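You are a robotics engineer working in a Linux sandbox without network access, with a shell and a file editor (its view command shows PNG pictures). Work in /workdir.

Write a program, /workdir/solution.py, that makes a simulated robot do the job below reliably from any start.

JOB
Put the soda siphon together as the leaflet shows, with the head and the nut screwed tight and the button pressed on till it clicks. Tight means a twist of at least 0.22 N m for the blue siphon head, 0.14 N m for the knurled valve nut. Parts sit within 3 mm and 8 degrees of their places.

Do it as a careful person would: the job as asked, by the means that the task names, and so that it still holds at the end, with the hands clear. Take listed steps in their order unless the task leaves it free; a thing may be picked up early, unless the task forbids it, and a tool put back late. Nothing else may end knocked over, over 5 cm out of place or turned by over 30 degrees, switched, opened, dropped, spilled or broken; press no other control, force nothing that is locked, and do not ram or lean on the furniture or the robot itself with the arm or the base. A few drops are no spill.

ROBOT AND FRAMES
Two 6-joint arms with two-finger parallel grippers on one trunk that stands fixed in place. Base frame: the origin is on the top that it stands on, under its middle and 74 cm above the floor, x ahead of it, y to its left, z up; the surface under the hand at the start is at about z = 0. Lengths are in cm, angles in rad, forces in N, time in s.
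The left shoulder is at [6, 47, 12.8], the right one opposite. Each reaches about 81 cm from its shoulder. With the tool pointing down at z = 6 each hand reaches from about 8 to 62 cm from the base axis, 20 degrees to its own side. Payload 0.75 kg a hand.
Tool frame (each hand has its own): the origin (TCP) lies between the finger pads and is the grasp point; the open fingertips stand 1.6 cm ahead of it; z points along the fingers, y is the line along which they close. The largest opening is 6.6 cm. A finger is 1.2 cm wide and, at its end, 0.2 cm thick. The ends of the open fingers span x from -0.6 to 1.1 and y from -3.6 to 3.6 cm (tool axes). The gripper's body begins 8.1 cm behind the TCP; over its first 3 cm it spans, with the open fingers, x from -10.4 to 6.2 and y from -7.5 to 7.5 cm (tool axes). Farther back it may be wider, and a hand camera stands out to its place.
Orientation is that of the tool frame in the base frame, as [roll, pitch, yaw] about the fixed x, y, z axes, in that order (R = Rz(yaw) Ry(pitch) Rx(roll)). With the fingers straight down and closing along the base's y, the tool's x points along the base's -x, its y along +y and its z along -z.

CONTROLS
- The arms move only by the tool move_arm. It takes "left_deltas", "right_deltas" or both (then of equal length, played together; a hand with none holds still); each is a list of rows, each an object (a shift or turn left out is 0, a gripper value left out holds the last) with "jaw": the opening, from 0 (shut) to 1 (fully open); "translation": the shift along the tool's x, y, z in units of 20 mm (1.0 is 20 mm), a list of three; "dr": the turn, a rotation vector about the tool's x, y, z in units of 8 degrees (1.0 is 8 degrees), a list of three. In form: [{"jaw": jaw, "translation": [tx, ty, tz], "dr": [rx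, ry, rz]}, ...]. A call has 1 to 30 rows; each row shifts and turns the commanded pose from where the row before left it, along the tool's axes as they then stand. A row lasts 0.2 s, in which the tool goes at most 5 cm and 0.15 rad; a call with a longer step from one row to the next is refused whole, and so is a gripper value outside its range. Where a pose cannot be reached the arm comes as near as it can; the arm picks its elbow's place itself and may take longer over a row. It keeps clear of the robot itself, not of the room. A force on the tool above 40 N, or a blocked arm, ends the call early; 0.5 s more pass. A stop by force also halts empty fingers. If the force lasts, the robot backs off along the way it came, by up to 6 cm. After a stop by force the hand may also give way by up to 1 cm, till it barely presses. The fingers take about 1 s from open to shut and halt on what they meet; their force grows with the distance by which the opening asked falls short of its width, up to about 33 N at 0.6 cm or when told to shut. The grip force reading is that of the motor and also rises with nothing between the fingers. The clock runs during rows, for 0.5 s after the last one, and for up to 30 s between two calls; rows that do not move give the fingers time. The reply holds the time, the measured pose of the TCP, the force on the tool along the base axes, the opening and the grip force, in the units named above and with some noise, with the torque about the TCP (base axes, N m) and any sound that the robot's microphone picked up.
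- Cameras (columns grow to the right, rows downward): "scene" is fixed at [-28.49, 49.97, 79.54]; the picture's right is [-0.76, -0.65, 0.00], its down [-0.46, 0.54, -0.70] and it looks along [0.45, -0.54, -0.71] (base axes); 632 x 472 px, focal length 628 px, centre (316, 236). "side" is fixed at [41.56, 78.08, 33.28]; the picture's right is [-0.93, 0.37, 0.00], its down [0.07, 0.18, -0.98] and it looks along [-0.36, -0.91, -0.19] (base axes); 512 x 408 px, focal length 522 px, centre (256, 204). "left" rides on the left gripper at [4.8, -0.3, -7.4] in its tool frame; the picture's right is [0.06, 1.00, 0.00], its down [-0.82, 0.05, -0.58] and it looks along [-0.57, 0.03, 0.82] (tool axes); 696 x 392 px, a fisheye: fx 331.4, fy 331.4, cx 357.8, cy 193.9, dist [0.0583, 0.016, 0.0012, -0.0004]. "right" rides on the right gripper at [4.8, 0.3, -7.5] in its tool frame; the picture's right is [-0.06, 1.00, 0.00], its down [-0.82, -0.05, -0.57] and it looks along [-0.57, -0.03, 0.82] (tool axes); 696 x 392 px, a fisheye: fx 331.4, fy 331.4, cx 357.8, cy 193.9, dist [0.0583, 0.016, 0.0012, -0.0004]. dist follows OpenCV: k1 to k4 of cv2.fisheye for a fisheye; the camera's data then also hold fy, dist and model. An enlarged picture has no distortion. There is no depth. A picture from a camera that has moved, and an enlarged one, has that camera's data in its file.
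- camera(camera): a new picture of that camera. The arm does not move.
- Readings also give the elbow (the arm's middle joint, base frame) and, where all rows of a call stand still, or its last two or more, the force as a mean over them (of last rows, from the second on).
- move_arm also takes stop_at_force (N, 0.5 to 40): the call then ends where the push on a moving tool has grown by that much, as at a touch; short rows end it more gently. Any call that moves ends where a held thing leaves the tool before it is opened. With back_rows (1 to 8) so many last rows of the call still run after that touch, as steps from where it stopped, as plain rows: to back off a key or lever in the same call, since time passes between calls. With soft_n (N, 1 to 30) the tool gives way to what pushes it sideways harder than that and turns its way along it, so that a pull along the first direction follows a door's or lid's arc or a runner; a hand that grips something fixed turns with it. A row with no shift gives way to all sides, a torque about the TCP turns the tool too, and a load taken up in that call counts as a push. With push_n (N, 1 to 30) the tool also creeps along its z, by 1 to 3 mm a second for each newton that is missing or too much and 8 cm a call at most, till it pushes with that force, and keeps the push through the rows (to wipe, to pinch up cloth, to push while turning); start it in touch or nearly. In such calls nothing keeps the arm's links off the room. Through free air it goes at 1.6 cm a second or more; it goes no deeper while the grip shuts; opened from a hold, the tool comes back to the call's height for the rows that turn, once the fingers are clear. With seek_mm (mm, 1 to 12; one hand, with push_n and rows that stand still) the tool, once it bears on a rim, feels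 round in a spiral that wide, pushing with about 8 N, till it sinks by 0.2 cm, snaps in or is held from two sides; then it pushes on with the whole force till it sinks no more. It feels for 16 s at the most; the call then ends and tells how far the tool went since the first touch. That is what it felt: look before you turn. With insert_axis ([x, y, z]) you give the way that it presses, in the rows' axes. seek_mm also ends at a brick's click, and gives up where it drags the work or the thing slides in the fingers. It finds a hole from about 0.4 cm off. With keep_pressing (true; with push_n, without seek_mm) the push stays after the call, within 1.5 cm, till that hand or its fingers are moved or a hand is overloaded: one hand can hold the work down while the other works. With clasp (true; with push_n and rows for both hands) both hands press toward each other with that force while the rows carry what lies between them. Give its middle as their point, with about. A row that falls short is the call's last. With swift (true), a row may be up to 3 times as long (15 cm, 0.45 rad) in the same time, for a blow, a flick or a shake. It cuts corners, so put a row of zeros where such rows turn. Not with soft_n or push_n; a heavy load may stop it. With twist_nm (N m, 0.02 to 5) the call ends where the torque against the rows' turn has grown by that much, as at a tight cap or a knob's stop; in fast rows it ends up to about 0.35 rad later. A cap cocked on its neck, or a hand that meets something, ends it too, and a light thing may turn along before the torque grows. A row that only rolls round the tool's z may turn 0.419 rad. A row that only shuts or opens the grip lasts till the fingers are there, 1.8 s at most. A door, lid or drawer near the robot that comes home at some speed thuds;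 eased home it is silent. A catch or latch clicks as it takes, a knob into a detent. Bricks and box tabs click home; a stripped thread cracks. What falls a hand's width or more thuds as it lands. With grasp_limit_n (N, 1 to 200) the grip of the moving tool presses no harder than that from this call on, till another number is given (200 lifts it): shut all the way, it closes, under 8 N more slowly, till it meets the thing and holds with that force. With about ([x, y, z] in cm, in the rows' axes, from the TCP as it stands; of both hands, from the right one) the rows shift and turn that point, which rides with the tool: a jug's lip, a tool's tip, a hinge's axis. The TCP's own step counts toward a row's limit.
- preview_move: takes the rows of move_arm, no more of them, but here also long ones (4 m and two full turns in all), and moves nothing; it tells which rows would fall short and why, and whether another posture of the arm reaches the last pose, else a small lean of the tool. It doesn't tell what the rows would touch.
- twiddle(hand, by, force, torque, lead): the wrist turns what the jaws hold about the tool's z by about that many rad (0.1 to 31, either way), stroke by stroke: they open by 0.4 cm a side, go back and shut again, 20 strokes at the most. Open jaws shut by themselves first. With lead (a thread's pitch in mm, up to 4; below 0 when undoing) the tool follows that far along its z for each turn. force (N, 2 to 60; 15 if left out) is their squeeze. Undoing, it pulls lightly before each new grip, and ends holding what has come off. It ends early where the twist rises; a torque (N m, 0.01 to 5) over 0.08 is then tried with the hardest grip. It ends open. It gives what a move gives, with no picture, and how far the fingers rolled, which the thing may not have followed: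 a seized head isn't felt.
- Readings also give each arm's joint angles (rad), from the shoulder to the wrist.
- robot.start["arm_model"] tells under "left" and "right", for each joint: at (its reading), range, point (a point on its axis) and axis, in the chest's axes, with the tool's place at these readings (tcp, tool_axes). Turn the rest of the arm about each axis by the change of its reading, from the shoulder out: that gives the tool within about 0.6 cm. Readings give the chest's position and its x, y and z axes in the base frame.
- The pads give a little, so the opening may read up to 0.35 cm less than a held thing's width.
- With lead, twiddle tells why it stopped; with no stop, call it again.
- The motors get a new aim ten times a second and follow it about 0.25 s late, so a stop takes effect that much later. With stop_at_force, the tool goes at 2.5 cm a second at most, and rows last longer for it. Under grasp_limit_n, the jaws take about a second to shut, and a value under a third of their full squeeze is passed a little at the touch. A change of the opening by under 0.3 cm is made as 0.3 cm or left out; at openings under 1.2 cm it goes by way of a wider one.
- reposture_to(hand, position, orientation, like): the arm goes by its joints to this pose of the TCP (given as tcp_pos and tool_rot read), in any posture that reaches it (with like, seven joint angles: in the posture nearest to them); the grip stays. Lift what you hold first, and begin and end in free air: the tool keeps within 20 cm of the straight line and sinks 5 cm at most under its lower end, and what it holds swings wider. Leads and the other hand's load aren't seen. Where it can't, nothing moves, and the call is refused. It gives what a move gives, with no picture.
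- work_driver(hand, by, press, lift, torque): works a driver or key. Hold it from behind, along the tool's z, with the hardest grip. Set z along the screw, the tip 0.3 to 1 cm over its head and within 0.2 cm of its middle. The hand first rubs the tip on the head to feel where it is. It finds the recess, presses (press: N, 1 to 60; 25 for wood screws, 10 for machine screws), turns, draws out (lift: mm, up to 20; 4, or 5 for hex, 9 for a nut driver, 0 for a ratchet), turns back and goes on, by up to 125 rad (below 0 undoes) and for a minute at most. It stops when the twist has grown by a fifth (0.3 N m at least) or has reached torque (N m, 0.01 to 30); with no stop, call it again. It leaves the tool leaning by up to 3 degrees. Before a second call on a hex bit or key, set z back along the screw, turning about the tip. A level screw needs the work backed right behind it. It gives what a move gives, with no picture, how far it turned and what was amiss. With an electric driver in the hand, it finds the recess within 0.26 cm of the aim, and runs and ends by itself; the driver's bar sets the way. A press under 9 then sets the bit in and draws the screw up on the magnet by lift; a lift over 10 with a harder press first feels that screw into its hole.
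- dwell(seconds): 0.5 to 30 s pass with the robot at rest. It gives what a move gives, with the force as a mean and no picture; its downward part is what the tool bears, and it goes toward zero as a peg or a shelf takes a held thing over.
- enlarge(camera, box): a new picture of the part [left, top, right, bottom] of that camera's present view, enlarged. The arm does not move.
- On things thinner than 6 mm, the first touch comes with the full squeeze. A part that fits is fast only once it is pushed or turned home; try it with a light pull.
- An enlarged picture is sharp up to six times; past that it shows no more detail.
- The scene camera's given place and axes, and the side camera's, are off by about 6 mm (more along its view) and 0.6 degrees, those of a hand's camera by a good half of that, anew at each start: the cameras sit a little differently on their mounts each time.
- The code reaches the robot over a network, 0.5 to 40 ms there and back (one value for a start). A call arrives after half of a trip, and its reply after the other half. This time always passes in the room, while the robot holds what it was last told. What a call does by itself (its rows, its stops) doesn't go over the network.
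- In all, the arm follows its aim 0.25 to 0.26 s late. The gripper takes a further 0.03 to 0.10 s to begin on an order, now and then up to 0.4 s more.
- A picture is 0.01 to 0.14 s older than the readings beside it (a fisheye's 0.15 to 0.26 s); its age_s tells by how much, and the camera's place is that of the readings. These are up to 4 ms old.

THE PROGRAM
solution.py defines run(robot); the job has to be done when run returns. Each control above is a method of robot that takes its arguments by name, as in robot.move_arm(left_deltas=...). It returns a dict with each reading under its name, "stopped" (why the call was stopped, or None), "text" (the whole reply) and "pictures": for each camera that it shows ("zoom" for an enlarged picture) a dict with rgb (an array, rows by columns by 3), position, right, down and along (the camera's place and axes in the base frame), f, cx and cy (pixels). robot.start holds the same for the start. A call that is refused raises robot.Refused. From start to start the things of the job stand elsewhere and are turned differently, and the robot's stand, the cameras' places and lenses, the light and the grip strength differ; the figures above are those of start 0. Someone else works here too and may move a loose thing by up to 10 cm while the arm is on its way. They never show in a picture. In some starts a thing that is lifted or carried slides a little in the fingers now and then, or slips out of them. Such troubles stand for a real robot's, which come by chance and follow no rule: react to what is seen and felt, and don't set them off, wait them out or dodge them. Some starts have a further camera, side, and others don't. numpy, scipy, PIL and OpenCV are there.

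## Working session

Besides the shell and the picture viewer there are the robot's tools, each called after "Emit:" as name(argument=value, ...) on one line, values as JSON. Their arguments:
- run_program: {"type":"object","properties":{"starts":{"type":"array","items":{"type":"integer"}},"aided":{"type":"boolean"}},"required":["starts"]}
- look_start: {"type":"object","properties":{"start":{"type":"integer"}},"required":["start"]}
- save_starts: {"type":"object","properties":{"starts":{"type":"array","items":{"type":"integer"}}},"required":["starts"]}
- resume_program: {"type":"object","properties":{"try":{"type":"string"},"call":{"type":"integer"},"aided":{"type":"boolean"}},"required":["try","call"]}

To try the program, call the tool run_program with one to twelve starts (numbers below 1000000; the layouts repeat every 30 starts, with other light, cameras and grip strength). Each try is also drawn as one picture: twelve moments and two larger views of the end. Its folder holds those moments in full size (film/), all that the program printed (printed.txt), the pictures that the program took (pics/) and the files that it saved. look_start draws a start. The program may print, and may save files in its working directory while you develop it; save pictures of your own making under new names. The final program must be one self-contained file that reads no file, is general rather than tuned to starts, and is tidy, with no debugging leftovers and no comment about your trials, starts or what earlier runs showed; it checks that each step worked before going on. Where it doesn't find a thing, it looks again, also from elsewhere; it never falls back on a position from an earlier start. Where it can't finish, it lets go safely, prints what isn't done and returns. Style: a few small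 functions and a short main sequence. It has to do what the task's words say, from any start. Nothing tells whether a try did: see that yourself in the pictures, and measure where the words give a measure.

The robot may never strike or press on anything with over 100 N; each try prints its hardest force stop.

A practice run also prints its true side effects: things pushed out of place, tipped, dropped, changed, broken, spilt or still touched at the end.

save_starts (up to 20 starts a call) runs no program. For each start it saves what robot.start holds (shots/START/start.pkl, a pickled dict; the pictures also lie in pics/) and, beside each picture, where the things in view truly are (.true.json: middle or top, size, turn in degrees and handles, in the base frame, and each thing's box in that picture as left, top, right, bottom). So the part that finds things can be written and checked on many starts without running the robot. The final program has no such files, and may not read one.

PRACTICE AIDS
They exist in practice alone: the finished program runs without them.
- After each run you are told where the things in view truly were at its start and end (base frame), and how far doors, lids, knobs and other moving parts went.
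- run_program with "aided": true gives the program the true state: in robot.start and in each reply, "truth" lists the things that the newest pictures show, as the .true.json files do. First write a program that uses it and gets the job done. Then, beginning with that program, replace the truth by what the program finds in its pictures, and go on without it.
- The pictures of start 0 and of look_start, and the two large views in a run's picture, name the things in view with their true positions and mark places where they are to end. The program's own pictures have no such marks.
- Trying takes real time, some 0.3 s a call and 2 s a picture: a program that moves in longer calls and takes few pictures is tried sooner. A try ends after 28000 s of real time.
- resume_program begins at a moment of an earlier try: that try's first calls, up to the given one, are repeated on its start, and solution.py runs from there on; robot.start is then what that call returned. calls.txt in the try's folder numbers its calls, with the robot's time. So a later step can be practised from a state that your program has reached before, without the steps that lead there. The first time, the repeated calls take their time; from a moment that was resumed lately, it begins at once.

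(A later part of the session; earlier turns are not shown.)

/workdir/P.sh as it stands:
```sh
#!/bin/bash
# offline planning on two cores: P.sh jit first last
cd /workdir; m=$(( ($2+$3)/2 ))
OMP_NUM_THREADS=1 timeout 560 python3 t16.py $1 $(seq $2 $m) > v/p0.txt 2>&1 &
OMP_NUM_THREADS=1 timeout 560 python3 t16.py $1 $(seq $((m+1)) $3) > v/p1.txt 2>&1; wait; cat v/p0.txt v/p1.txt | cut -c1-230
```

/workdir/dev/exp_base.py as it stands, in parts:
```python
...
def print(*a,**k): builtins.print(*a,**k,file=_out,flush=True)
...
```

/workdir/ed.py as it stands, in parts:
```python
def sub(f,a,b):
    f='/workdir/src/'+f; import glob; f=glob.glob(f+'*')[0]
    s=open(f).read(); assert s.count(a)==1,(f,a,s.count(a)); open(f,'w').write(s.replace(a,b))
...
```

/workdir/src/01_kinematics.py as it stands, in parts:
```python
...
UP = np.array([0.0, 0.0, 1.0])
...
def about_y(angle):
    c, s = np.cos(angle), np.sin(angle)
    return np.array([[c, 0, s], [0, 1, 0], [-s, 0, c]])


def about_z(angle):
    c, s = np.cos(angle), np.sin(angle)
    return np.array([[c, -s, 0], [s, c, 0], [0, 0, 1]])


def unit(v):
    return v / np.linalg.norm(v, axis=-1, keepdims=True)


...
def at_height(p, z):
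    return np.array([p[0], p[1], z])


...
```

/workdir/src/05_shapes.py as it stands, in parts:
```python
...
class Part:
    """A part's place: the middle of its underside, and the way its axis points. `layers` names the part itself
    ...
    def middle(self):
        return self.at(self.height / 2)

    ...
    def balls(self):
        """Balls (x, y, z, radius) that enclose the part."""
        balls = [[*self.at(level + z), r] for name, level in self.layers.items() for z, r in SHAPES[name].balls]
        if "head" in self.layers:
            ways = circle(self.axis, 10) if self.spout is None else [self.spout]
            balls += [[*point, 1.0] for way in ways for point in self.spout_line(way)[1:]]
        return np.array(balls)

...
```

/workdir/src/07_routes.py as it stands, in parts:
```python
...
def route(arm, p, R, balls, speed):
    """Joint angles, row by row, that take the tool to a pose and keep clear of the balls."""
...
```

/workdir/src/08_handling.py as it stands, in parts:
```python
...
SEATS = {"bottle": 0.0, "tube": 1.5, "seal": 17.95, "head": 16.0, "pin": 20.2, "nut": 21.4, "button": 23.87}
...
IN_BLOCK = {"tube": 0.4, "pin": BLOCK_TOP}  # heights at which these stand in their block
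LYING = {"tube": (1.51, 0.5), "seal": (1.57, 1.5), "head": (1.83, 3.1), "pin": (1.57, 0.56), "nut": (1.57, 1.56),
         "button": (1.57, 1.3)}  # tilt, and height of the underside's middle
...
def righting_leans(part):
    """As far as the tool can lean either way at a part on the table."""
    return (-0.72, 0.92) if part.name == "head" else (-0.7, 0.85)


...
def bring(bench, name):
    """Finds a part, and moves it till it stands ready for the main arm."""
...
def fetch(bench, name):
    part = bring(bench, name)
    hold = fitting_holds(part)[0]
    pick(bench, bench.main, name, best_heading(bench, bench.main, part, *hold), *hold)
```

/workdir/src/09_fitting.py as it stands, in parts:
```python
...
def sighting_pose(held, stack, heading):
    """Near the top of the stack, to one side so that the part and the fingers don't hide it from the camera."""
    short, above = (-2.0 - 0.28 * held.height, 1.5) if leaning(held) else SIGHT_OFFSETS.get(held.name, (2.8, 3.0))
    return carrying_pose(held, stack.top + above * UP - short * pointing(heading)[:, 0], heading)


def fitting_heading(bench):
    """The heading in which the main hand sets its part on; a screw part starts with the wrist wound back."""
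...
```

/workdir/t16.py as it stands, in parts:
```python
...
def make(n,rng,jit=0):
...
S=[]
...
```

```bash
cd /workdir && cat t16.py && cat off.py && cat dev/common.py dev/harness.py dev/full.py dev/drop.py dev/cont.py S.py
```

```text
# offline planning test on layouts from truth, with noise and random moves
exec(open('off.py').read())
def log(*a): pass
def layout(n):
    d={}
    for f in glob.glob(f'/workdir/shots/{n}/pics/*.true.json'):
        for t in json.load(open(f))['things']: d[t['name'].split()[-1]]=t
    return d
def make(n,rng,jit=0):
    d=layout(n); b=Bench.__new__(Bench); b.arms=[FakeArm('left'),FakeArm('right')]; b.parts={}; b.slack=0; b.rise=0; b.misses=[]
    for a in b.arms: a.goal=a.read=PARK
    C={k:np.array(d[k]['centre'],float) for k in LOOKS}
    tube,pin=C['tube'],C['pin']
    fx=[MAST,PLINTHS,block_balls(tube,pin)]
    if n not in(2,5,13,18,22):
        x0,y0=(d['leaflet']['centre'][0]-9.65,d['leaflet']['centre'][1]) if 'leaflet' in d else (max(c[0] for c in C.values())+6,0)
        fx.append(np.array([[x0+k,y,min(1.4*(k+1),28)-1.5,1.2] for k in range(19) for y in np.arange(y0-21,y0+21.1,2)]))
    b.fixtures=np.vstack(fx)
    for k in LOOKS: b.parts[k]=Part(k,at_height(C[k]+rng.normal(0,.15,3),IN_BLOCK.get(k,0)))
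    ax=about_z(np.radians(d['head']['yaw']-92))@about_y(1.83)@UP
    sp=unit(np.cross(UP,ax))
    b.parts['head']=Part('head',at_height(C['head']-3.2*ax-1.75*sp,3.1),ax,spout=sp)
    for _ in range(jit):
        k=rng.choice(['bottle','seal','head','nut','button']); P0=b.parts[k]
        for _ in range(100):
            Q=P0.moved(np.eye(3),about_z(rng.uniform(0,6.3))[:,0]*rng.uniform(5,10))
            if k=='head': T=about_z(rng.uniform(0,6.3)); Q=Q.moved(T,Q.middle-T@Q.middle)
            o=b.balls(without=k); q=Q.balls()
            if (np.linalg.norm(o[:,None,:3]-q[None,:,:3],axis=-1)-o[:,None,3]-q[None,:,3]).min()>1 and -6<Q.p[0]<36 and abs(Q.p[1])<39: b.parts[k]=Q; break
    b.main,b.helper=sorted(b.arms, key=lambda arm: apart(SHOULDER[arm.side], tube)); b.main.wall=np.inf; b.helper.wall=57+32.2-abs(tube[1])
    return b
S=[]
def find(b,name):
    if not viewpoint(b,focus(b.parts[name])[0],11,0): raise Trouble('NOVIEW '+name)
    return b.parts[name]
def pick(b,arm,name,heading,lean):
    part=b.parts[name]; gp=grip_pose(part,heading,lean); arm.goal=PARK
    route(arm,gp[0]-standoff(part)*gp[1][:,2],gp[1],b.balls(),14)
    g=clearance(arm,posture(arm.side,*gp),b.balls(without=name))
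    arm.held=in_hand(part,*gp); del b.parts[name]; arm.goal=inverse(arm.side,gp[0]+lift(part),gp[1])
    S.append(f"{name[:4]}:{'M' if arm is b.main else 'H'}{lean:.1f}"+(f"!{g:.1f}" if g<.8 else ''))
def put(b,arm,p,R):
    route(arm,p+lift(arm.held),R,b.balls(),10); part=b.parts[arm.held.name]=settled(arm.held.moved(R,p+RNG.normal(0,.2,3)*[1,1,0])); arm.held=None
    S[-1]+=f">({part.p[0]:.0f},{part.p[1]:.0f}){'L' if part.lying else ''}"
if __name__=='__main__':
  jit=int(sys.argv[1])
  for n in map(int,sys.argv[2:]):
    RNG=np.random.default_rng(n+100*jit); b=make(n%30,RNG,jit); S.clear(); t0=time.time()
    try:
        bring(b,'bottle')
        for name in list(SEATS)[1:]:
            fetch(b,name); S[-1]=S[-1][S[-1].index('!'):]+name if '!' in S[-1] else ''
            h=fitting_heading(b); route(b.main,*sighting_pose(b.main.held,b.parts['bottle'],h),b.balls(),10)
            b.main.held=None; b.parts['bottle'].layers[name]=SEATS[name]
    except Trouble as e: S.append('FAIL '+str(e))
    print(n,' '.join(s for s in S if s),'| %.0fs'%(time.time()-t0),flush=True)
# offline helpers
import glob,pickle,sys,time,json,os
for f in sorted(glob.glob('/workdir/src/[01]*.py')): exec(compile(open(f).read(),f,'exec'))
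np.set_printoptions(precision=2,suppress=True,linewidth=200)
from mont import mont
class FakeArm(Arm):
    def __init__(s,side):
        s.heard="";s.wood_blue=75;s.side=side;s.offsets=np.zeros(6);s.mount=np.zeros(6);s.aim=s.goal=np.zeros(6);s.load=0;s.held=None;s.wall=57;s.way=np.zeros(6)
def load(run,arms=None):
    "all pictures of a run as Views (attribute n = call number)"
    log=pickle.load(open(run+'/log.pkl','rb'));arms=arms or [FakeArm('left'),FakeArm('right')];views=[];truth={};files=[f for f in sorted(glob.glob(run+'/pics/*.png'),key=lambda f:int(os.path.basename(f).split('_')[0])) if not os.path.basename(f).startswith('000_')]
    files=files[len(files)-sum(n in('camera','enlarge') for n,_,_ in log):]
    for i,(name,k,r) in enumerate(log):
        if 'left_tcp_pos' in r:
            for a in arms: a.note(r)
        for t in r.get('truth') or []: truth[t['name'].split()[-1]]=t
        if name in('camera','enlarge'):
            c='zoom' if name=='enlarge' else k['camera'];p=dict(r['pictures'][c])
            f=files.pop(0);assert f.endswith(c+'.png'),(f,c)
            if 'rgb' not in p: p['rgb']=cv2.imread(f)[...,::-1].copy()
            arm={'left':arms[0],'right':arms[1]}.get(k['camera'])
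            v=View(p,arm);v.n=k.get('n',i);v.file=f;v.cam=k['camera'];v.truth=dict(truth);v.opening=arm.opening if arm else None;views.append(v)
    return arms,views,truth
def draw(v,parts,blockers=(),im=None,col=(0,255,0)):
    im=np.ascontiguousarray(np.clip(255*(v.rgb[...,::-1]/255.)**.8,0,255).astype(np.uint8)) if im is None else im
    for p in parts:
        pts,_=p.edges(v,[b for b in list(blockers)+list(parts) if b is not p])
        for u in v.project(pts): cv2.circle(im,(int(round(u[0]*4)),int(round(u[1]*4))),5,col,-1,cv2.LINE_AA,2)
    return im
def calarms(f):
    d={};exec(open(f).read(),d);arms=[FakeArm('left'),FakeArm('right')]
    for a,(o,m) in zip(arms,d['CAL']): a.offsets=np.array(o);a.mount=np.array(m)
    return arms
def loadcal(run):
    arms=[FakeArm('left'),FakeArm('right')]
    cal=eval([l for l in open(run+'/out.txt') if l.startswith('CAL')][0][4:])
    for a,(o,m) in zip(arms,cal): a.offsets=np.array(o);a.mount=np.array(m)
    return load(run,arms)
import base64,zlib
def ck(f):
    d={};exec(open(f).read(),d);return pickle.loads(zlib.decompress(base64.b64decode(d['CK'])))
def loadck(run,f=None):
    st=ck(f or sorted(glob.glob(run+'/ck_*.txt'))[0]);arms=[FakeArm('left'),FakeArm('right')]
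    for a,d in zip(arms,st['arms']): a.offsets,a.mount,a.wood,a.unhidden=d['offsets'],d['mount'],d['wood'],np.float32(d['unhidden'])
    return load(run,arms)
class VF(Fingers):
    def __init__(s,v): (s.p,s.R),s.opening=v.tool,v.opening
def log(*a): print(*a,end=' ')
def bench_of(f):
    st=ck(f);b=Bench.__new__(Bench);b.arms=[FakeArm('left'),FakeArm('right')];b.slack=0;b.rise=0
    b.parts={k:Part(*v) for k,v in st['parts'].items()}; b.fixtures=np.float64(st['fixtures']); b.main=b.arms[st['main']]; b.helper=b.other(b.main); b.__dict__.update(st['extra'])
    for a,d in zip(b.arms,st['arms']): a.__dict__.update(d); a.held=None if d['held'] is None else Part(*d['held'])
    return b
import base64, zlib
def T(name): return np.array(P.truth[name]['centre'],float)
def terr(part):
    t=P.truth.get(part.name)
    if t is None: return ''
    c=np.array(t['centre'],float)
    return 'terr %s tilt %s'%(part.at(part.shape.height/2)-c,t['tilt'])
def checkpoint(bench,tag):
    st=dict(parts={k:(p.name,p.p,p.axis,p.layers,p.spout) for k,p in bench.parts.items()},fixtures=np.float32(bench.fixtures),main=bench.arms.index(bench.main),
      arms=[dict(offsets=a.offsets,mount=a.mount,way=a.way,load=a.load,wall=a.wall,goal=a.goal,aim=a.aim,wood=a.wood,wood_blue=a.wood_blue,unhidden=np.uint8(a.unhidden),
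         source=None if a.source is None else ((a.source[0].name,a.source[0].p,a.source[0].axis,a.source[0].layers,a.source[0].spout),a.source[1]),held=None if a.held is None else (a.held.name,a.held.p,a.held.axis,a.held.layers,a.held.spout)) for a in bench.arms],extra={k:v for k,v in bench.__dict__.items() if k not in('arms','main','helper','fixtures','parts')})
    n=P.n+globals().get('N0',0)
    open(f'ck_{tag}.txt','w').write(f'N0={n}\nCK='+repr(base64.b64encode(zlib.compress(pickle.dumps(st))).decode())+'\n')
    log('CHECKPOINT',tag,'call',n,'t',P.t)
def restore(robot):
    st=pickle.loads(zlib.decompress(base64.b64decode(CK)))
    b=Bench(robot)
    b.parts={k:Part(*v) for k,v in st['parts'].items()}; b.fixtures=np.float64(st['fixtures']); b.main=b.arms[st['main']]; b.helper=b.other(b.main); b.__dict__.update(st['extra'])
    for a,d in zip(b.arms,st['arms']):
        a.wood_blue=75; a.__dict__.update(d); a.unhidden=np.float32(a.unhidden); a.held=None if d['held'] is None else Part(*d['held']); a.source=d.get('source') and (Part(*d['source'][0]),d['source'][1]); a.look()
    return b


# ---- DEV HARNESS
import builtins, pickle, time, traceback
_out = open('out.txt', 'w')
np.set_printoptions(precision=2, suppress=True, linewidth=200)
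def log(*a): builtins.print(*a, file=_out, flush=True)
class Proxy:
    def __init__(s, robot):
        s._r = robot; s.start = robot.start; s.Refused = robot.Refused; s.log = [('start', {}, dict(robot.start))]; s.n = 0; s.truth = {}; s.t = 0
        s._t(robot.start)
    def _t(s, r):
        for t in r.get('truth') or []: s.truth[t['name'].split()[-1]] = t
        s.t = r.get('time_s', s.t)
    def __getattr__(s, name):
        f = getattr(s._r, name)
        def g(**k):
            s.n += 1
            try: r = f(**k)
            except s.Refused as e:
                log(f'[{s.n}] REFUSED', name, e); raise
            r2 = dict(r)
            if r.get('pictures'): r2['pictures'] = {c: {a: b for a, b in p.items() if a != 'rgb'} for c, p in r['pictures'].items()}
            s.log.append((name, dict(k, n=s.n), r2)); s._t(r)
            if r.get('heard'): log(f'[{s.n}] HEARD', r['heard'])
            if r.get('stopped'): log(f'[{s.n}] STOPPED', r['stopped'])
            return r
        return g
job=run
def run(robot):
    global P
    P = Proxy(robot); t0 = time.time()
    try: experiment(P)
    except Exception: log(traceback.format_exc()); builtins.print(traceback.format_exc()[-600:])
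    finally:
        pickle.dump(P.log, open('log.pkl', 'wb')); log('wall %.0f s cpu %.0f s' % (time.time() - t0, time.process_time()))
def show(arm, tag=''):
    p, R = arm.pose; pg, Rg = forward(arm.side, arm.goal)
    log(f'[{P.n}]', tag, 'p', p, 'e', p - pg, 'er', np.degrees(turn_vector(R @ Rg.T)), 'lag', np.round((arm.aim - arm.q) * 1000).astype(int), 'F', arm.reply[arm.side + '_force'], 'M', arm.reply[arm.side + '_moment'], 'o', arm.opening, arm.reply[arm.side + '_gripper_force'])
def experiment(robot): job(robot)
DROP={'tube','seal','pin','nut','button'}
_pick=pick;_follow=Arm.follow;cut=[]
def pick(bench,arm,name,heading,lean):
    _pick(bench,arm,name,heading,lean)
    if name in DROP: DROP.remove(name);cut.append(name)
def follow(self,path,width=None):
    if cut and self.held is not None and len(path)>8:
        name=cut.pop();_follow(self,path[:7]);show(self,'DROP '+name);self.jaws(OPEN);self.jaws(0);self.look()
        raise Trouble('dropped '+name)
    _follow(self,path,width)
Arm.follow=follow
def experiment(robot):
    if round(T('bottle')[0]*10)%2 if 'bottle' in P.truth else 1: DROP.remove('tube')
    job(robot)
def experiment(robot):
    b=restore(robot)
    L=b.parts['bottle'].layers
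    for name in SEATS:
        if name not in L or name==list(L)[-1] and (L[name]!=SEATS[name] and name!='tube' or name=='bottle' and b.main.held is None):
            if not persist(b,name): break
    stand_down(b)
# summary of dev runs: S.py 026
import sys,glob,pickle,re,os
for run in sorted(glob.glob('/workdir/runs/'+sys.argv[1]+'*')):
    L=pickle.load(open(run+'/log.pkl','rb')); out=open(run+'/out.txt').read().split('\n')
    print('==',os.path.basename(run),'calls',len(L),'t',L[-1][2].get('time_s'),open(run+'/printed.txt').read().strip().split('\n')[-1][:80],out[-2])
    s=''
    for l in out:
        if l.startswith('CHECKPOINT') and re.search(r'\d call',l): s+=' '+l.split()[1]+'@'+l.split()[3]
        elif l.startswith('move'): s+=' mv'+l.split()[2][0]
        elif l.startswith('held'): s+=' s'
        elif l.startswith('TROUBLE'): s+='\n   !! '+l.split('{')[0][8:].replace('; the commanded pose is now the measured one','')[:150]+'\n  '
        elif 'HEARD' in l: s+=' <'+l.split('HEARD ')[1]+'>'
        elif l.startswith('Traceback') or 'Error' in l: s+='\n   '+l
    print(s)
    short=[k['n'] for n,k,r in L if 'short by' in r.get('text','')]
    if short: print('   SHORT',short[:12])
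```

```bash
cd /workdir && sed -i 's/^def pick(b,arm,name,heading,lean):/def pick(b,arm,name,heading,lean,lower=0):/; s/gp=grip_pose(part,heading,lean);/gp=grip_pose(part,heading,lean,lower);/' t16.py && sed -i 's/def pick(bench,arm,name,heading,lean):/def pick(bench,arm,name,*hold):/; s/_pick(bench,arm,name,heading,lean)/_pick(bench,arm,name,*hold)/' dev/drop.py && ./P.sh 0 0 29
```

```text
Traceback (most recent call last):
  File "/workdir/t16.py", line 50, in <module>
    bring(b,'bottle')
    ~~~~~^^^^^^^^^^^^
  File "/workdir/src/08_handling.py", line 500, in bring
    shift(bench, part)
    ~~~~~^^^^^^^^^^^^^
  File "/workdir/src/08_handling.py", line 484, in shift
    arm, hold, pose = best_move(bench if accessible(bench, part) else bench.imagined(slack=-0.7), part)
                      ~~~~~~~~~^^^^^^^^^^^^^^^^^^^^^^^^^^^^^^^^^^^^^^^^^^^^^^^^^^^^^^^^^^^^^^^^^^^^^^^^
  File "/workdir/src/08_handling.py", line 468, in best_move
    tested[k, lying] = unreadiness(bench, settled(held.moved(R, p)))
                       ~~~~~~~~~~~^^^^^^^^^^^^^^^^^^^^^^^^^^^^^^^^^^
  File "/workdir/src/08_handling.py", line 418, in unreadiness
    if ready(trial, part) or rightable and takeable(trial, part, bench.arms, holds(part)[:2]):
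       ~~~~~^^^^^^^^^^^^^
  File "/workdir/src/08_handling.py", line 407, in ready
    if not accessible(trial, trial.parts[name]) and accessible(trial.imagined(without="bottle"), trial.parts[name]):
           ~~~~~~~~~~^^^^^^^^^^^^^^^^^^^^^^^^^^
  File "/workdir/src/08_handling.py", line 388, in accessible
    return takeable(bench, part, bench.arms, holds(part))
                                             ~~~~~^^^^^^
  File "/workdir/src/08_handling.py", line 369, in holds
    leans = righting_leans(part) + (0, 0.35, -0.35, 0.65, -0.65) * part.lying
                                   ~~~~~~~~~~~~~~~~~~~~~~~~~~~~~~^~~~~~~~~~~~
TypeError: can't multiply sequence by non-int of type 'numpy.bool'
Traceback (most recent call last):
  File "/workdir/t16.py", line 50, in <module>
    bring(b,'bottle')
    ~~~~~^^^^^^^^^^^^
  File "/workdir/src/08_handling.py", line 497, in bring
    done = within_reach(bench, part) if attempt else unreadiness(bench, part) == 0
                                                     ~~~~~~~~~~~^^^^^^^^^^^^^
  File "/workdir/src/08_handling.py", line 418, in unreadiness
    if ready(trial, part) or rightable and takeable(trial, part, bench.arms, holds(part)[:2]):
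       ~~~~~^^^^^^^^^^^^^
  File "/workdir/src/08_handling.py", line 407, in ready
    if not accessible(trial, trial.parts[name]) and accessible(trial.imagined(without="bottle"), trial.parts[name]):
           ~~~~~~~~~~^^^^^^^^^^^^^^^^^^^^^^^^^^
  File "/workdir/src/08_handling.py", line 388, in accessible
    return takeable(bench, part, bench.arms, holds(part))
                                             ~~~~~^^^^^^
  File "/workdir/src/08_handling.py", line 369, in holds
    leans = righting_leans(part) + (0, 0.35, -0.35, 0.65, -0.65) * part.lying
                                   ~~~~~~~~~~~~~~~~~~~~~~~~~~~~~~^~~~~~~~~~~~
TypeError: can't multiply sequence by non-int of type 'numpy.bool'
```

```bash
cd /workdir && python3 S.py 031 | cut -c1-260; ls runs/031_start9[4-8] runs/031_start81 | tr '\n' ' '
```

```text
== 031_start81 calls 486 t 745.7 Not done: pin, nut, button wall 874 s cpu 82 s
 bottle0@58 mvl tube0@92 s seal0@144
   !! 151 the seal is no longer where it was 
   seal1@151 <thud>
   !! 183 dropped seal 
   seal2@187 s head0@238 mvr s pin0@432 <thud, thud>
   !! 451 dropped pin 
   pin1@455
   !! 460 neither arm has room to move the pin 
   pin2@460
   !! 464 neither arm has room to move the pin 
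   pin3@464
   !! 468 neither arm has room to move the pin 
   pin4@468
   !! 472 neither arm has room to move the pin 
   pin5@472
   !! 476 neither arm has room to move the pin 
   pin6@476
   !! 480 neither arm has room to move the pin 
   pin7@480
   !! 484 neither arm has room to move the pin 
  
== 031_start94 calls 146 t 242.1 Not done: tube, seal, head, pin, nut, button wall 287 s cpu 45 s
 bottle0@58 mvl tube0@92 <thud, thud>
   !! 111 dropped tube 
   tube1@115
   !! 120 neither arm has room to move the tube 
   tube2@120
   !! 124 neither arm has room to move the tube 
   tube3@124
   !! 128 neither arm has room to move the tube 
   tube4@128
   !! 132 neither arm has room to move the tube 
   tube5@132
   !! 136 neither arm has room to move the tube 
   tube6@136
   !! 140 neither arm has room to move the tube 
   tube7@140
   !! 144 neither arm has room to move the tube 
  
== 031_start95 calls 500 t 800.4 Not done: nut, button wall 902 s cpu 77 s
 bottle0@58 mvl mvr tube0@107 s seal0@161
   !! 179 dropped seal 
   seal1@183 s head0@235 mvl s pin0@383 <thud>
   !! 400 dropped pin 
   pin1@404 s nut0@440
   !! 463 dropped nut 
   nut1@467
   !! 474 neither arm has room to move the nut 
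   nut2@474
   !! 478 neither arm has room to move the nut 
   nut3@478
   !! 482 neither arm has room to move the nut 
   nut4@482
   !! 486 neither arm has room to move the nut 
   nut5@486
   !! 490 neither arm has room to move the nut 
   nut6@490
   !! 494 neither arm has room to move the nut 
   nut7@494
   !! 498 neither arm has room to move the nut 
  
== 031_start96 calls 498 t 774.2 Not done: nut, button wall 901 s cpu 79 s
 bottle0@58 mvl tube0@90 s seal0@139
   !! 159 dropped seal 
   seal1@163 s head0@218 mvr mvl s pin0@387 <thud>
   !! 404 dropped pin 
   pin1@408 s nut0@445 <thud>
   !! 463 dropped nut 
   nut1@467
   !! 472 neither arm has room to move the nut 
   nut2@472
   !! 476 neither arm has room to move the nut 
   nut3@476
   !! 480 neither arm has room to move the nut 
   nut4@480
   !! 484 neither arm has room to move the nut 
   nut5@484
   !! 488 neither arm has room to move the nut 
   nut6@488
   !! 492 neither arm has room to move the nut 
   nut7@492
   !! 496 neither arm has room to move the nut 
  
== 031_start97 calls 1411 t 2389.5 Not done: pin, nut, button wall 2808 s cpu 619 s
 bottle0@58 mvl tube0@89 <thud, thud>
   !! 106 dropped tube 
   tube1@110 s seal0@242 mvl
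   !! 257 the fingers missed the seal 
   seal1@260 mvl
   !! 282 dropped seal 
   seal2@286 mvl
   !! 301 the fingers missed the seal 
   seal3@304 mvl s head0@381 mvr mvl s pin0@560 <thud>
   !! 577 dropped pin 
   pin1@581 mvl mvl mvl mvl mvl
   !! 695 the pin can't be brought to the main arm 
   pin2@695 mvl mvl mvl mvl mvl
   !! 812 the pin can't be brought to the main arm 
   pin3@812 mvl mvl mvl mvl mvl
   !! 930 the pin can't be brought to the main arm 
   pin4@930 mvl mvl mvl mvl mvl
   !! 1046 the pin can't be brought to the main arm 
   pin5@1046 mvl mvl mvl mvl mvl
   !! 1166 the pin can't be brought to the main arm 
   pin6@1166 mvl mvl mvl mvl mvl
   !! 1285 the pin can't be brought to the main arm 
   pin7@1285 mvl mvl mvl mvl mvl
   !! 1409 the pin can't be brought to the main arm 
  
== 031_start98 calls 224 t 381.4 Not done: tube, seal, head, pin, nut, button wall 463 s cpu 66 s
 bottle0@58 mvl tube0@89 <thud, thud>
   !! 106 dropped tube 
   tube1@110 s
   !! 222 the left arm can't reach [ 6.8 17.2 35.1] 
   tube2@222
   !! 222 the left arm can't reach [ 6.8 17.2 37.5] 
   tube3@222
   !! 222 the left arm can't reach [ 6.8 17.2 37.5] 
   tube4@222
   !! 222 the left arm can't reach [ 6.8 17.2 37.5] 
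   tube5@222
   !! 222 the left arm can't reach [ 6.8 17.2 37.5] 
   tube6@222
   !! 222 the left arm can't reach [ 6.8 17.2 37.5] 
   tube7@222
   !! 222 the left arm can't reach [ 6.8 17.2 37.5] 
  
   SHORT [222]
runs/031_start81: calls.txt ck_bottle0.txt ck_head0.txt ck_head_held.txt ck_head_on.txt ck_pin0.txt ck_pin1.txt ck_pin2.txt ck_pin3.txt ck_pin4.txt ck_pin5.txt ck_pin6.txt ck_pin7.txt ck_pin_held.txt ck_seal0.txt ck_seal1.txt ck_seal2.txt ck_seal_held.txt ck_seal_on.txt ck_tube0.txt ck_tube_held.txt ck_tube_on.txt film film.png log.pkl out.txt pics printed.txt solution.py  runs/031_start94: calls.txt ck_bottle0.txt ck_tube0.txt ck_tube1.txt ck_tube2.txt ck_tube3.txt ck_tube4.txt ck_tube5.txt ck_tube6.txt ck_tube7.txt ck_tube_held.txt film film.png log.pkl out.txt pics printed.txt solution.py  runs/031_start95: calls.txt ck_bottle0.txt ck_head0.txt ck_head_held.txt ck_head_on.txt ck_nut0.txt ck_nut1.txt ck_nut2.txt ck_nut3.txt ck_nut4.txt ck_nut5.txt ck_nut6.txt ck_nut7.txt ck_nut_held.txt ck_pin0.txt ck_pin1.txt ck_pin_held.txt ck_pin_on.txt ck_seal0.txt ck_seal1.txt ck_seal_held.txt ck_seal_on.txt ck_tube0.txt ck_tube_held.txt ck_tube_on.txt film film.png log.pkl out.txt pics printed.txt solution.py  runs/031_start96: calls.txt ck_bottle0.txt ck_head0.txt ck_head_held.txt ck_head_on.txt ck_nut0.txt ck_nut1.txt ck_nut2.txt ck_nut3.txt ck_nut4.txt ck_nut5.txt ck_nut6.txt ck_nut7.txt ck_nut_held.txt ck_pin0.txt ck_pin1.txt ck_pin_held.txt ck_pin_on.txt ck_seal0.txt ck_seal1.txt ck_seal_held.txt ck_seal_on.txt ck_tube0.txt ck_tube_held.txt ck_tube_on.txt film film.png log.pkl out.txt pics printed.txt solution.py  runs/031_start97: calls.txt ck_bottle0.txt ck_head0.txt ck_head_held.txt ck_head_on.txt ck_pin0.txt ck_pin1.txt ck_pin2.txt ck_pin3.txt ck_pin4.txt ck_pin5.txt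 ck_pin6.txt ck_pin7.txt ck_pin_held.txt ck_seal0.txt ck_seal1.txt ck_seal2.txt ck_seal3.txt ck_seal_held.txt ck_seal_on.txt ck_tube0.txt ck_tube1.txt ck_tube_held.txt ck_tube_on.txt film film.png log.pkl out.txt pics printed.txt solution.py  runs/031_start98: calls.txt ck_bottle0.txt ck_tube0.txt ck_tube1.txt ck_tube2.txt ck_tube3.txt ck_tube4.txt ck_tube5.txt ck_tube6.txt ck_tube7.txt ck_tube_held.txt film film.png log.pkl out.txt pics printed.txt solution.py 
```

```bash
cd /workdir && cat ed.py && python3 - <<'E'
from ed import *
sub('08',"leans = righting_leans(part) + (0, 0.35, -0.35, 0.65, -0.65) * part.lying","leans = righting_leans(part) + ((0, 0.35, -0.35, 0.65, -0.65) if part.lying else ())")
E
./P.sh 0 0 29
```

```text
def sub(f,a,b):
    f='/workdir/src/'+f; import glob; f=glob.glob(f+'*')[0]
    s=open(f).read(); assert s.count(a)==1,(f,a,s.count(a)); open(f,'w').write(s.replace(a,b))
def between(f,a,b,new):
    "replace from the start of a up to the start of b"
    import glob; f=glob.glob('/workdir/src/'+f+'*')[0]
    s=open(f).read(); assert s.count(a)==1,(f,a,s.count(a)); i=s.index(a); j=len(s) if b is None else s.index(b,i+1); open(f,'w').write(s[:i]+new+s[j:])
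0 bott:M0.0>(14,13) head:H0.0>(13,-3)L head:M-0.7>(14,-1) nut:H0.0>(11,-3) butt:H0.0>(11,-3) | 4s
1 bott:M0.0>(15,14) head:M0.3>(-1,17)L head:M-0.7>(1,18) nut:H0.0>(13,-0) | 7s
2 bott:M0.0>(20,-19) seal:M0.6>(8,-10) head:M-0.7>(17,-2) nut:H0.0>(14,0) butt:H0.0>(14,0) | 3s
3 bott:M0.3>(7,17) head:H0.0>(13,-2)L head:M-0.7>(16,2) nut:H0.0>(14,-0) butt:H0.0>(14,0) | 2s
4 bott:M0.0>(26,26) !0.4seal head:H-0.7!0.6>(16,-1) nut:H0.3>(12,0) butt:H0.0>(14,0) | 4s
5 bott:H0.0>(28,7) bott:M0.6>(28,-27) head:H-0.7>(20,-1) butt:H0.0>(14,0) | 3s
6 bott:M0.0>(8,18) head:H0.3>(24,-8)L head:M-0.7>(26,5) butt:H0.0>(13,0) | 2s
7 bott:M0.0>(6,16) seal:M0.3>(28,16) head:H0.0>(13,-2)L head:M-0.7>(16,2) nut:H0.0>(12,0) butt:H0.0>(14,0) | 3s
8 bott:M0.0>(8,18) head:H0.0>(22,1)L head:H-0.7>(20,-2) nut:M0.3>(26,4) !0.6button | 3s
9 bott:M0.0>(7,16) !0.5seal head:M0.0>(24,17)L head:H0.9>(24,-2) | 2s
10 bott:M0.6>(27,33) head:H0.0>(13,3)L head:H-0.7>(15,1) butt:H0.0>(14,-0) | 3s
11 bott:M0.6>(6,17) !0.5seal head:H-0.3>(11,-3)L head:M0.9>(14,-0) butt:H0.0>(14,-0) | 3s
12 head:M0.0>(22,11)L head:M0.9>(20,8) nut:H0.0>(14,0) butt:H0.0>(14,-0) | 3s
13 bott:M0.0>(28,-22) head:H0.0>(13,1)L head:M-0.7>(16,-2) nut:H0.0>(13,0) butt:H0.0>(14,-0) | 2s
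14 bott:M0.3>(7,16) seal:M0.3>(28,30) head:H-0.7>(16,-0) nut:H0.0>(14,-0) butt:H0.0>(12,-0) | 2s
15 bott:M0.0>(2,20) !0.4seal head:H0.0>(11,-1)L head:H-0.7>(14,-2) | 2s
16 bott:M0.0>(2,19) !0.6seal head:H0.9>(16,-1) nut:H0.3>(12,0) butt:H0.0>(13,-0) | 2s
17 bott:M0.0>(7,15) head:H-0.7>(16,-0) nut:H-0.3>(13,-0) butt:H0.0>(14,0) | 2s
18 bott:M0.0>(20,-23) head:H-0.7>(16,0) butt:H0.0>(13,-0) | 2s
19 bott:M0.0>(2,17) seal:M-0.3>(11,6) head:H0.9>(16,-1) nut:H0.3>(13,-0) butt:H-0.3>(12,-0) | 3s
20 bott:M0.0>(7,15) head:H0.0>(14,-3)L head:M0.9>(16,2) butt:H0.0>(12,-0) | 2s
21 bott:M0.0>(2,18) head:H-0.7>(16,-0) !0.6button | 2s
22 bott:H0.6>(14,-10) bott:M0.0>(18,-20) head:H0.0>(15,-3)L head:H-0.7>(16,0) nut:H-0.3>(14,-0) butt:H0.0>(14,-0) | 2s
23 bott:H0.6>(11,12) bott:M0.0>(6,17) head:H0.9>(14,1) !0.8button | 3s
24 bott:M0.0>(8,18) head:H0.9>(13,-0) | 2s
25 bott:M0.0>(2,16) seal:M0.3!0.7>(16,17) head:M0.0>(23,5)L head:M0.9>(22,4) nut:M-0.6>(13,8) | 9s
26 bott:M0.0>(2,18) head:H0.7!0.1>(14,-4)L head:M0.9>(22,4) butt:H0.0>(13,-0) | 2s
27 bott:H0.6>(8,12) bott:M0.0>(7,14) seal:M-0.6>(17,6) head:M-0.7>(17,2) nut:H0.0>(14,-0) butt:H0.0>(14,-0) | 4s
28 bott:H0.3>(12,5) bott:M0.0>(2,20) !0.6seal head:H0.9>(13,0) nut:H0.0>(13,-0) | 3s
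29 bott:M0.6>(2,17) head:H-0.7>(16,-1) nut:H0.0>(13,1) butt:H0.0>(14,0) | 3s
```

```bash
cd /workdir && cat > t39.py <<'E'
# offline planning with a dropped part: t39.py name mode first last
import sys
ARGS=sys.argv[1:]; sys.argv=['x']; __name__='x'
exec(open('t16.py').read())
def dropped(b,name,mode,rng):
    P0=b.parts[name]; o=b.balls(without=name)
    for _ in range(3000):
        d=about_z(rng.uniform(0,6.3))[:,0]; ax=about_z(rng.uniform(0,6.3))[:,0]
        if mode=='block': c=at_height(P0.p+d*rng.uniform(0,2),0)
        else: c=at_height(P0.p+d*rng.uniform(0,12 if name in IN_BLOCK else 7),0)
        if mode=='up': Q=Part(name,c)
        elif mode=='down': Q=Part(name,at_height(c,P0.height),-UP)
        else:
            tilt,z=LYING[name]; ax=about_z(rng.uniform(0,6.3))@about_y(tilt)@UP
            Q=Part(name,at_height(c-ax*P0.height/2,z+4*(mode=='block')),ax,spout=unit(np.cross(UP,ax)) if name=='head' else None)
        q=Q.balls()
        if mode=='block' or (np.linalg.norm(o[:,None,:3]-q[None,:,:3],axis=-1)-o[:,None,3]-q[None,:,3]).min()>-0.3: b.parts[name]=Q; return Q
target,mode=ARGS[:2]
for n in range(int(ARGS[2]),int(ARGS[3])+1):
    RNG=np.random.default_rng(n); b=make(n%30,RNG,0); S.clear(); t0=time.time()
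    try:
        bring(b,'bottle')
        for name in list(SEATS)[1:]:
            if name==target:
                if RNG.random()<.5: bring(b,name)
                S.clear(); Q=dropped(b,name,mode,RNG); S.append('drop(%.0f,%.0f)'%tuple(Q.middle[:2]))
            fetch(b,name)
            h=fitting_heading(b); route(b.main,*sighting_pose(b.main.held,b.parts['bottle'],h),b.balls(),10)
            b.main.held=None; b.parts['bottle'].layers[name]=SEATS[name]
            if name==target: break
    except Trouble as e: S.append('FAIL '+str(e))
    print(n,' '.join(s for s in S if s),'| %.0fs'%(time.time()-t0),flush=True)
E
export OMP_NUM_THREADS=1; (timeout 560 python3 t39.py pin lie 0 29 > v/p0.txt 2>&1 &  timeout 560 python3 t39.py tube lie 0 29 > v/p1.txt 2>&1; wait); cat v/p0.txt v/p1.txt | cut -c1-200
```

```text
0 drop(14,31) FAIL neither arm has room to move the pin | 2s
1 drop(16,21) FAIL neither arm has room to move the pin | 4s
2 drop(12,-27) FAIL neither arm has room to move the pin | 2s
3 drop(30,22) pin:M0.7!-0.1>(27,28)L pin:M0.8 | 3s
4 drop(11,16) FAIL neither arm has room to move the pin | 3s
5 drop(14,-16) FAIL neither arm has room to move the pin | 2s
6 drop(26,22) pin:M0.0>(26,19)L pin:M0.8 | 3s
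7 drop(27,34) pin:M0.3>(26,19)L pin:M0.8 | 3s
8 drop(15,32) FAIL neither arm has room to move the pin | 2s
9 drop(14,20) pin:M-0.3!0.5>(15,17)L pin:M0.8 | 3s
10 drop(15,8) pin:M0.7!0.7>(17,5)L pin:M0.8 | 3s
11 drop(19,37) FAIL neither arm has room to move the pin | 2s
12 drop(13,31) pin:M0.0!-0.1>(23,19)L pin:M0.8 | 4s
13 drop(9,-10) pin:M0.0>(7,-10)L pin:M0.8 | 2s
14 drop(21,7) pin:M0.3>(18,6)L pin:M0.8 | 3s
15 drop(23,14) pin:M0.3>(26,19)L pin:M0.8 | 3s
16 drop(23,25) pin:M-0.3!-0.3>(21,14)L pin:M0.8 | 2s
17 drop(29,7) pin:M0.0>(26,5)L pin:M0.8 | 2s
18 drop(-5,-22) pin:M0.8 | 2s
19 drop(24,27) pin:M0.3>(24,25)L pin:M0.8 | 2s
20 drop(10,31) FAIL neither arm has room to move the pin | 2s
21 drop(8,30) FAIL neither arm has room to move the pin | 2s
22 drop(7,-14) FAIL neither arm has room to move the pin | 2s
23 drop(12,27) FAIL neither arm has room to move the pin | 2s
24 drop(14,28) FAIL neither arm has room to move the pin | 2s
25 drop(26,29) FAIL neither arm has room to move the pin | 9s
26 drop(15,20) FAIL neither arm has room to move the pin | 2s
27 drop(25,10) pin:M0.7!-0.2>(23,1)L pin:M0.8 | 5s
28 drop(15,27) FAIL neither arm has room to move the pin | 2s
29 drop(15,9) FAIL neither arm has room to move the pin | 2s
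0 drop(23,39) tube:M0.0>(10,28)L tube:M0.8 | 1s
1 drop(23,21) tube:M0.0>(23,10)L tube:M0.8 | 3s
2 drop(12,-21) bott:M0.0>(26,-24) tube:M0.0>(8,-13)L tube:M0.8 | 2s
3 drop(28,19) tube:M0.7!0.3>(32,23)L tube:M0.8!0.8 | 1s
4 drop(4,23) tube:M0.0>(10,13)L tube:M0.8 | 2s
5 drop(1,-25) tube:M0.0>(20,-4)L tube:M0.8 | 1s
6 drop(21,38) tube:M0.0>(21,9)L tube:M0.8 | 2s
7 drop(10,31) bott:M0.0>(11,13) tube:M0.8 | 1s
8 drop(20,38) tube:M0.0>(32,25)L tube:M0.8 | 1s
9 drop(27,36) tube:M0.0>(17,29)L tube:M0.8 | 1s
10 drop(15,29) tube:M0.0>(15,2)L tube:M0.8 | 2s
11 drop(13,27) tube:M0.0!-0.2>(22,-5)L tube:M0.8!0.8 | 3s
12 drop(24,36) FAIL neither arm has room to move the tube | 0s
13 drop(20,-29) tube:M0.3!0.5>(14,-3)L tube:M0.8 | 1s
14 drop(31,24) tube:M0.8 | 2s
15 drop(13,27) tube:M0.0!0.1>(22,8)L tube:M0.8 | 2s
16 drop(10,31) bott:M0.0>(2,18) bott:M0.0>(2,18) bott:M0.0>(2,18) bott:M0.0>(2,18) bott:M0.0>(2,18) FAIL the tube can't be brought to the main arm | 3s
17 drop(17,28) tube:M0.0>(10,1)L tube:M0.8 | 2s
18 drop(-6,-30) tube:M0.0>(-1,-15)L tube:M0.0>(-7,-13)L tube:M0.8 | 1s
19 drop(5,24) bott:M0.0>(27,32) tube:M0.0>(16,9)L tube:M0.8 | 1s
20 drop(20,34) FAIL neither arm has room to move the tube | 0s
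21 drop(28,33) tube:M0.0>(26,21)L tube:M0.8 | 2s
22 drop(12,-20) bott:M0.0>(24,-24) tube:M0.0>(7,-12)L tube:M0.8 | 2s
23 drop(26,40) tube:M0.0>(23,10)L tube:M0.8 | 3s
24 drop(28,37) tube:M0.0>(15,4)L tube:M0.8 | 2s
25 drop(14,37) FAIL neither arm has room to move the tube | 7s
26 drop(21,27) tube:M0.8 | 1s
27 drop(29,16) tube:M0.8 | 2s
28 drop(31,28) tube:M0.8!0.7 | 1s
29 drop(23,21) tube:M0.8 | 2s
```

```bash
cd /workdir && grep -l "left the tool" runs/*/out.txt | while read f; do echo $f $(grep -B30 "STOPPED.*left the tool" $f | grep -E "^pick" | tail -1 | cut -c1-40); done; grep -h "HEARD thud" runs/0{25,26,27,28,29,30}*/out.txt | wc -l; ls runs | tr '\n' ' '
```

```text
runs/025_start66/out.txt pick head 183 right -2.62 -0.72 [ 5.7
runs/025_start67/out.txt pick seal 189 left -0.96 0 [27.4 16.87
runs/025_start68/out.txt pick head 313 left -2.45 0 [20.9 -2.16
runs/026_start86/out.txt pick bottle 74 left -1.57 0 [ 6.08 24.8
runs/029_start76/out.txt
4
003_start10 004_start10 005_start10 006_start10 006_start9 007_start17 007_start4 007_start9 008_start2 008_start9 009_start9 010_start9 011_start9 012_start32 012_start33 012_start35 012_start37 012_start43 012_start46 012_start48 012_start52 012_start53 012_start55 012_start57 012_start59 013_start48 014_start48 015_start48 016_start48 017_start48 018_start48 019_start48 020_start48 021_start48 022_start60 022_start61 022_start62 022_start63 023_start60 024_start60 025_start64 025_start65 025_start66 025_start67 025_start68 025_start69 026_start70 026_start71 026_start72 026_start73 026_start74 026_start86 027_start73 028_start75 028_start76 028_start77 028_start79 028_start80 028_start82 029_start76 030_start100 030_start81 030_start83 030_start84 030_start85 030_start87 030_start88 030_start89 030_start90 030_start91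 030_start92 030_start93 031_start81 031_start94 031_start95 031_start96 031_start97 031_start98 
```

```bash
cd /workdir && sed 's/^target,mode=ARGS\[:2\]/target,mode=ARGS[:2]\nWIDE=HAND_HALVES.copy(); NARROW=WIDE.copy(); NARROW[:5,1]-=2.2/; s/^                S.clear(); Q=dropped/                HAND_HALVES=NARROW; S.clear(); Q=dropped/; s/^    RNG=np.random/    HAND_HALVES=WIDE; RNG=np.random/' t39.py > t40.py; export OMP_NUM_THREADS=1; (timeout 560 python3 t40.py pin lie 0 29 > v/p0.txt 2>&1 &  timeout 560 python3 t39.py nut down 0 29 > v/p1.txt 2>&1; wait); cat v/p0.txt v/p1.txt | cut -c1-200
```

```text
0 drop(14,31) pin:M-0.3>(4,24)L pin:M0.8 | 3s
1 drop(16,21) FAIL neither arm has room to move the pin | 4s
2 drop(12,-27) FAIL neither arm has room to move the pin | 2s
3 drop(30,22) pin:M0.8 | 2s
4 drop(11,16) FAIL neither arm has room to move the pin | 3s
5 drop(14,-16) pin:H0.8!-0.2>(10,-2)L pin:M0.8 | 2s
6 drop(26,22) pin:M0.0>(26,19)L pin:M0.8 | 3s
7 drop(27,34) pin:M0.3>(26,19)L pin:M0.8 | 3s
8 drop(15,32) FAIL neither arm has room to move the pin | 2s
9 drop(14,20) pin:M-0.3!0.5>(17,17)L pin:M0.8 | 3s
10 drop(15,8) pin:M0.0>(9,11)L pin:M0.8 | 3s
11 drop(19,37) FAIL neither arm has room to move the pin | 2s
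12 drop(13,31) pin:M0.0>(23,17)L pin:M0.8 | 3s
13 drop(9,-10) pin:M0.0>(11,-8)L pin:M0.8 | 2s
14 drop(21,7) pin:M0.0>(18,5)L pin:M0.8 | 3s
15 drop(23,14) pin:M0.0>(26,19)L pin:M0.8 | 3s
16 drop(23,25) pin:M0.0!0.7>(13,13)L pin:M0.8 | 3s
17 drop(29,7) pin:M0.0>(27,4)L pin:M0.8 | 3s
18 drop(-5,-22) pin:M0.8 | 1s
19 drop(24,27) pin:M0.3>(24,25)L pin:M0.8 | 2s
20 drop(10,31) FAIL neither arm has room to move the pin | 2s
21 drop(8,30) FAIL neither arm has room to move the pin | 2s
22 drop(7,-14) pin:M-0.3!0.6>(4,-11)L pin:M0.8 | 4s
23 drop(12,27) FAIL neither arm has room to move the pin | 2s
24 drop(14,28) FAIL neither arm has room to move the pin | 2s
25 drop(26,29) FAIL neither arm has room to move the pin | 9s
26 drop(15,20) FAIL neither arm has room to move the pin | 2s
27 drop(25,10) pin:M0.7!0.7>(23,3)L pin:M0.8 | 5s
28 drop(15,27) FAIL neither arm has room to move the pin | 2s
29 drop(15,9) pin:M0.8 | 3s
0 drop(2,-10) nut:H0.8>(18,-2)L nut:M0.7>(2,17) nut:M0.0 | 8s
1 drop(16,-2) nut:H0.8>(17,-2)L nut:M0.8 FAIL the left arm has no clear way to [ 1.4 13.5  4.9] | 10s
2 drop(12,-3) nut:H-0.7>(19,0)L nut:M0.7>(18,-1) nut:M0.0 | 6s
3 drop(14,2) nut:M-0.7>(19,1)L nut:H0.7>(15,-0) nut:M0.0 | 3s
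4 drop(-4,-29) nut:H-0.7>(19,-2)L nut:M0.7>(17,2) nut:M0.0 | 4s
5 drop(15,6) nut:M-0.7>(20,-3)L nut:H-0.7>(14,0) nut:M0.0 | 3s
6 drop(19,-3) nut:M-0.7>(19,2)L nut:H0.7>(14,0) nut:M0.0 | 2s
7 drop(3,-13) nut:H0.8>(18,-2)L nut:M0.7>(17,2) nut:M0.0 | 3s
8 drop(33,0) nut:M-0.7>(25,7)L nut:H0.7>(17,-2) nut:M0.0 | 2s
9 drop(14,2) nut:M-0.7>(19,7)L nut:H0.7>(21,1) nut:M0.0 | 3s
10 drop(24,4) nut:M0.8>(19,3)L nut:H0.7>(15,0) nut:M0.0 | 4s
11 drop(17,14) nut:M-0.7>(21,10)L nut:H0.7>(14,-0) nut:M0.0 | 3s
12 drop(10,-12) nut:M-0.7>(19,2)L nut:H0.7>(14,-0) nut:M0.0 | 2s
13 drop(4,22) nut:M-0.7>(12,-7)L nut:M-0.7>(11,-8) nut:M0.0 | 2s
14 drop(17,-30) nut:H0.8>(18,-2)L nut:M0.7>(17,1) nut:M0.0 | 3s
15 drop(17,11) nut:M0.8>(21,11)L nut:M0.7>(20,12) nut:M0.0 | 4s
16 drop(14,-29) nut:H0.8>(15,-5)L nut:M0.7>(15,2) nut:M0.0 | 3s
17 drop(8,-2) nut:M-0.7>(24,3)L nut:H0.7>(16,-0) nut:M0.0 | 3s
18 drop(22,-10) nut:M-0.7>(24,-9)L nut:M-0.7>(25,-9) nut:M0.0 | 4s
19 drop(3,-28) nut:H0.8>(15,-5)L nut:M0.7>(15,1) nut:M0.0 | 4s
20 drop(24,11) nut:M-0.7>(24,11)L nut:M0.7>(24,12) nut:M0.0 | 3s
21 drop(18,11) nut:M-0.7>(19,11)L nut:M0.7>(19,10) nut:M0.0 | 2s
22 drop(20,36) nut:H-0.7>(19,2)L nut:M0.7>(18,-2) nut:M0.0 | 5s
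23 drop(23,7) nut:M-0.7>(22,6)L nut:H0.7>(17,-0) nut:M0.0 | 3s
24 drop(15,-5) nut:M-0.7>(24,11)L nut:M-0.7>(23,12) nut:M0.0 | 3s
25 drop(9,9) nut:M-0.7>(20,4)L nut:H-0.7>(20,-0) nut:M0.0 | 11s
26 drop(8,11) nut:M0.8>(22,4)L nut:M0.7>(22,4) nut:M0.0 | 4s
27 drop(10,1) nut:M-0.7>(24,3)L nut:H0.7>(16,0) nut:M0.0 | 5s
28 drop(15,-9) nut:H-0.7>(19,1)L nut:M0.7>(19,2) nut:M0.0 | 3s
29 drop(-5,-21) nut:H0.8>(16,-4)L nut:M0.7>(18,2) nut:M0.0 | 3s
```

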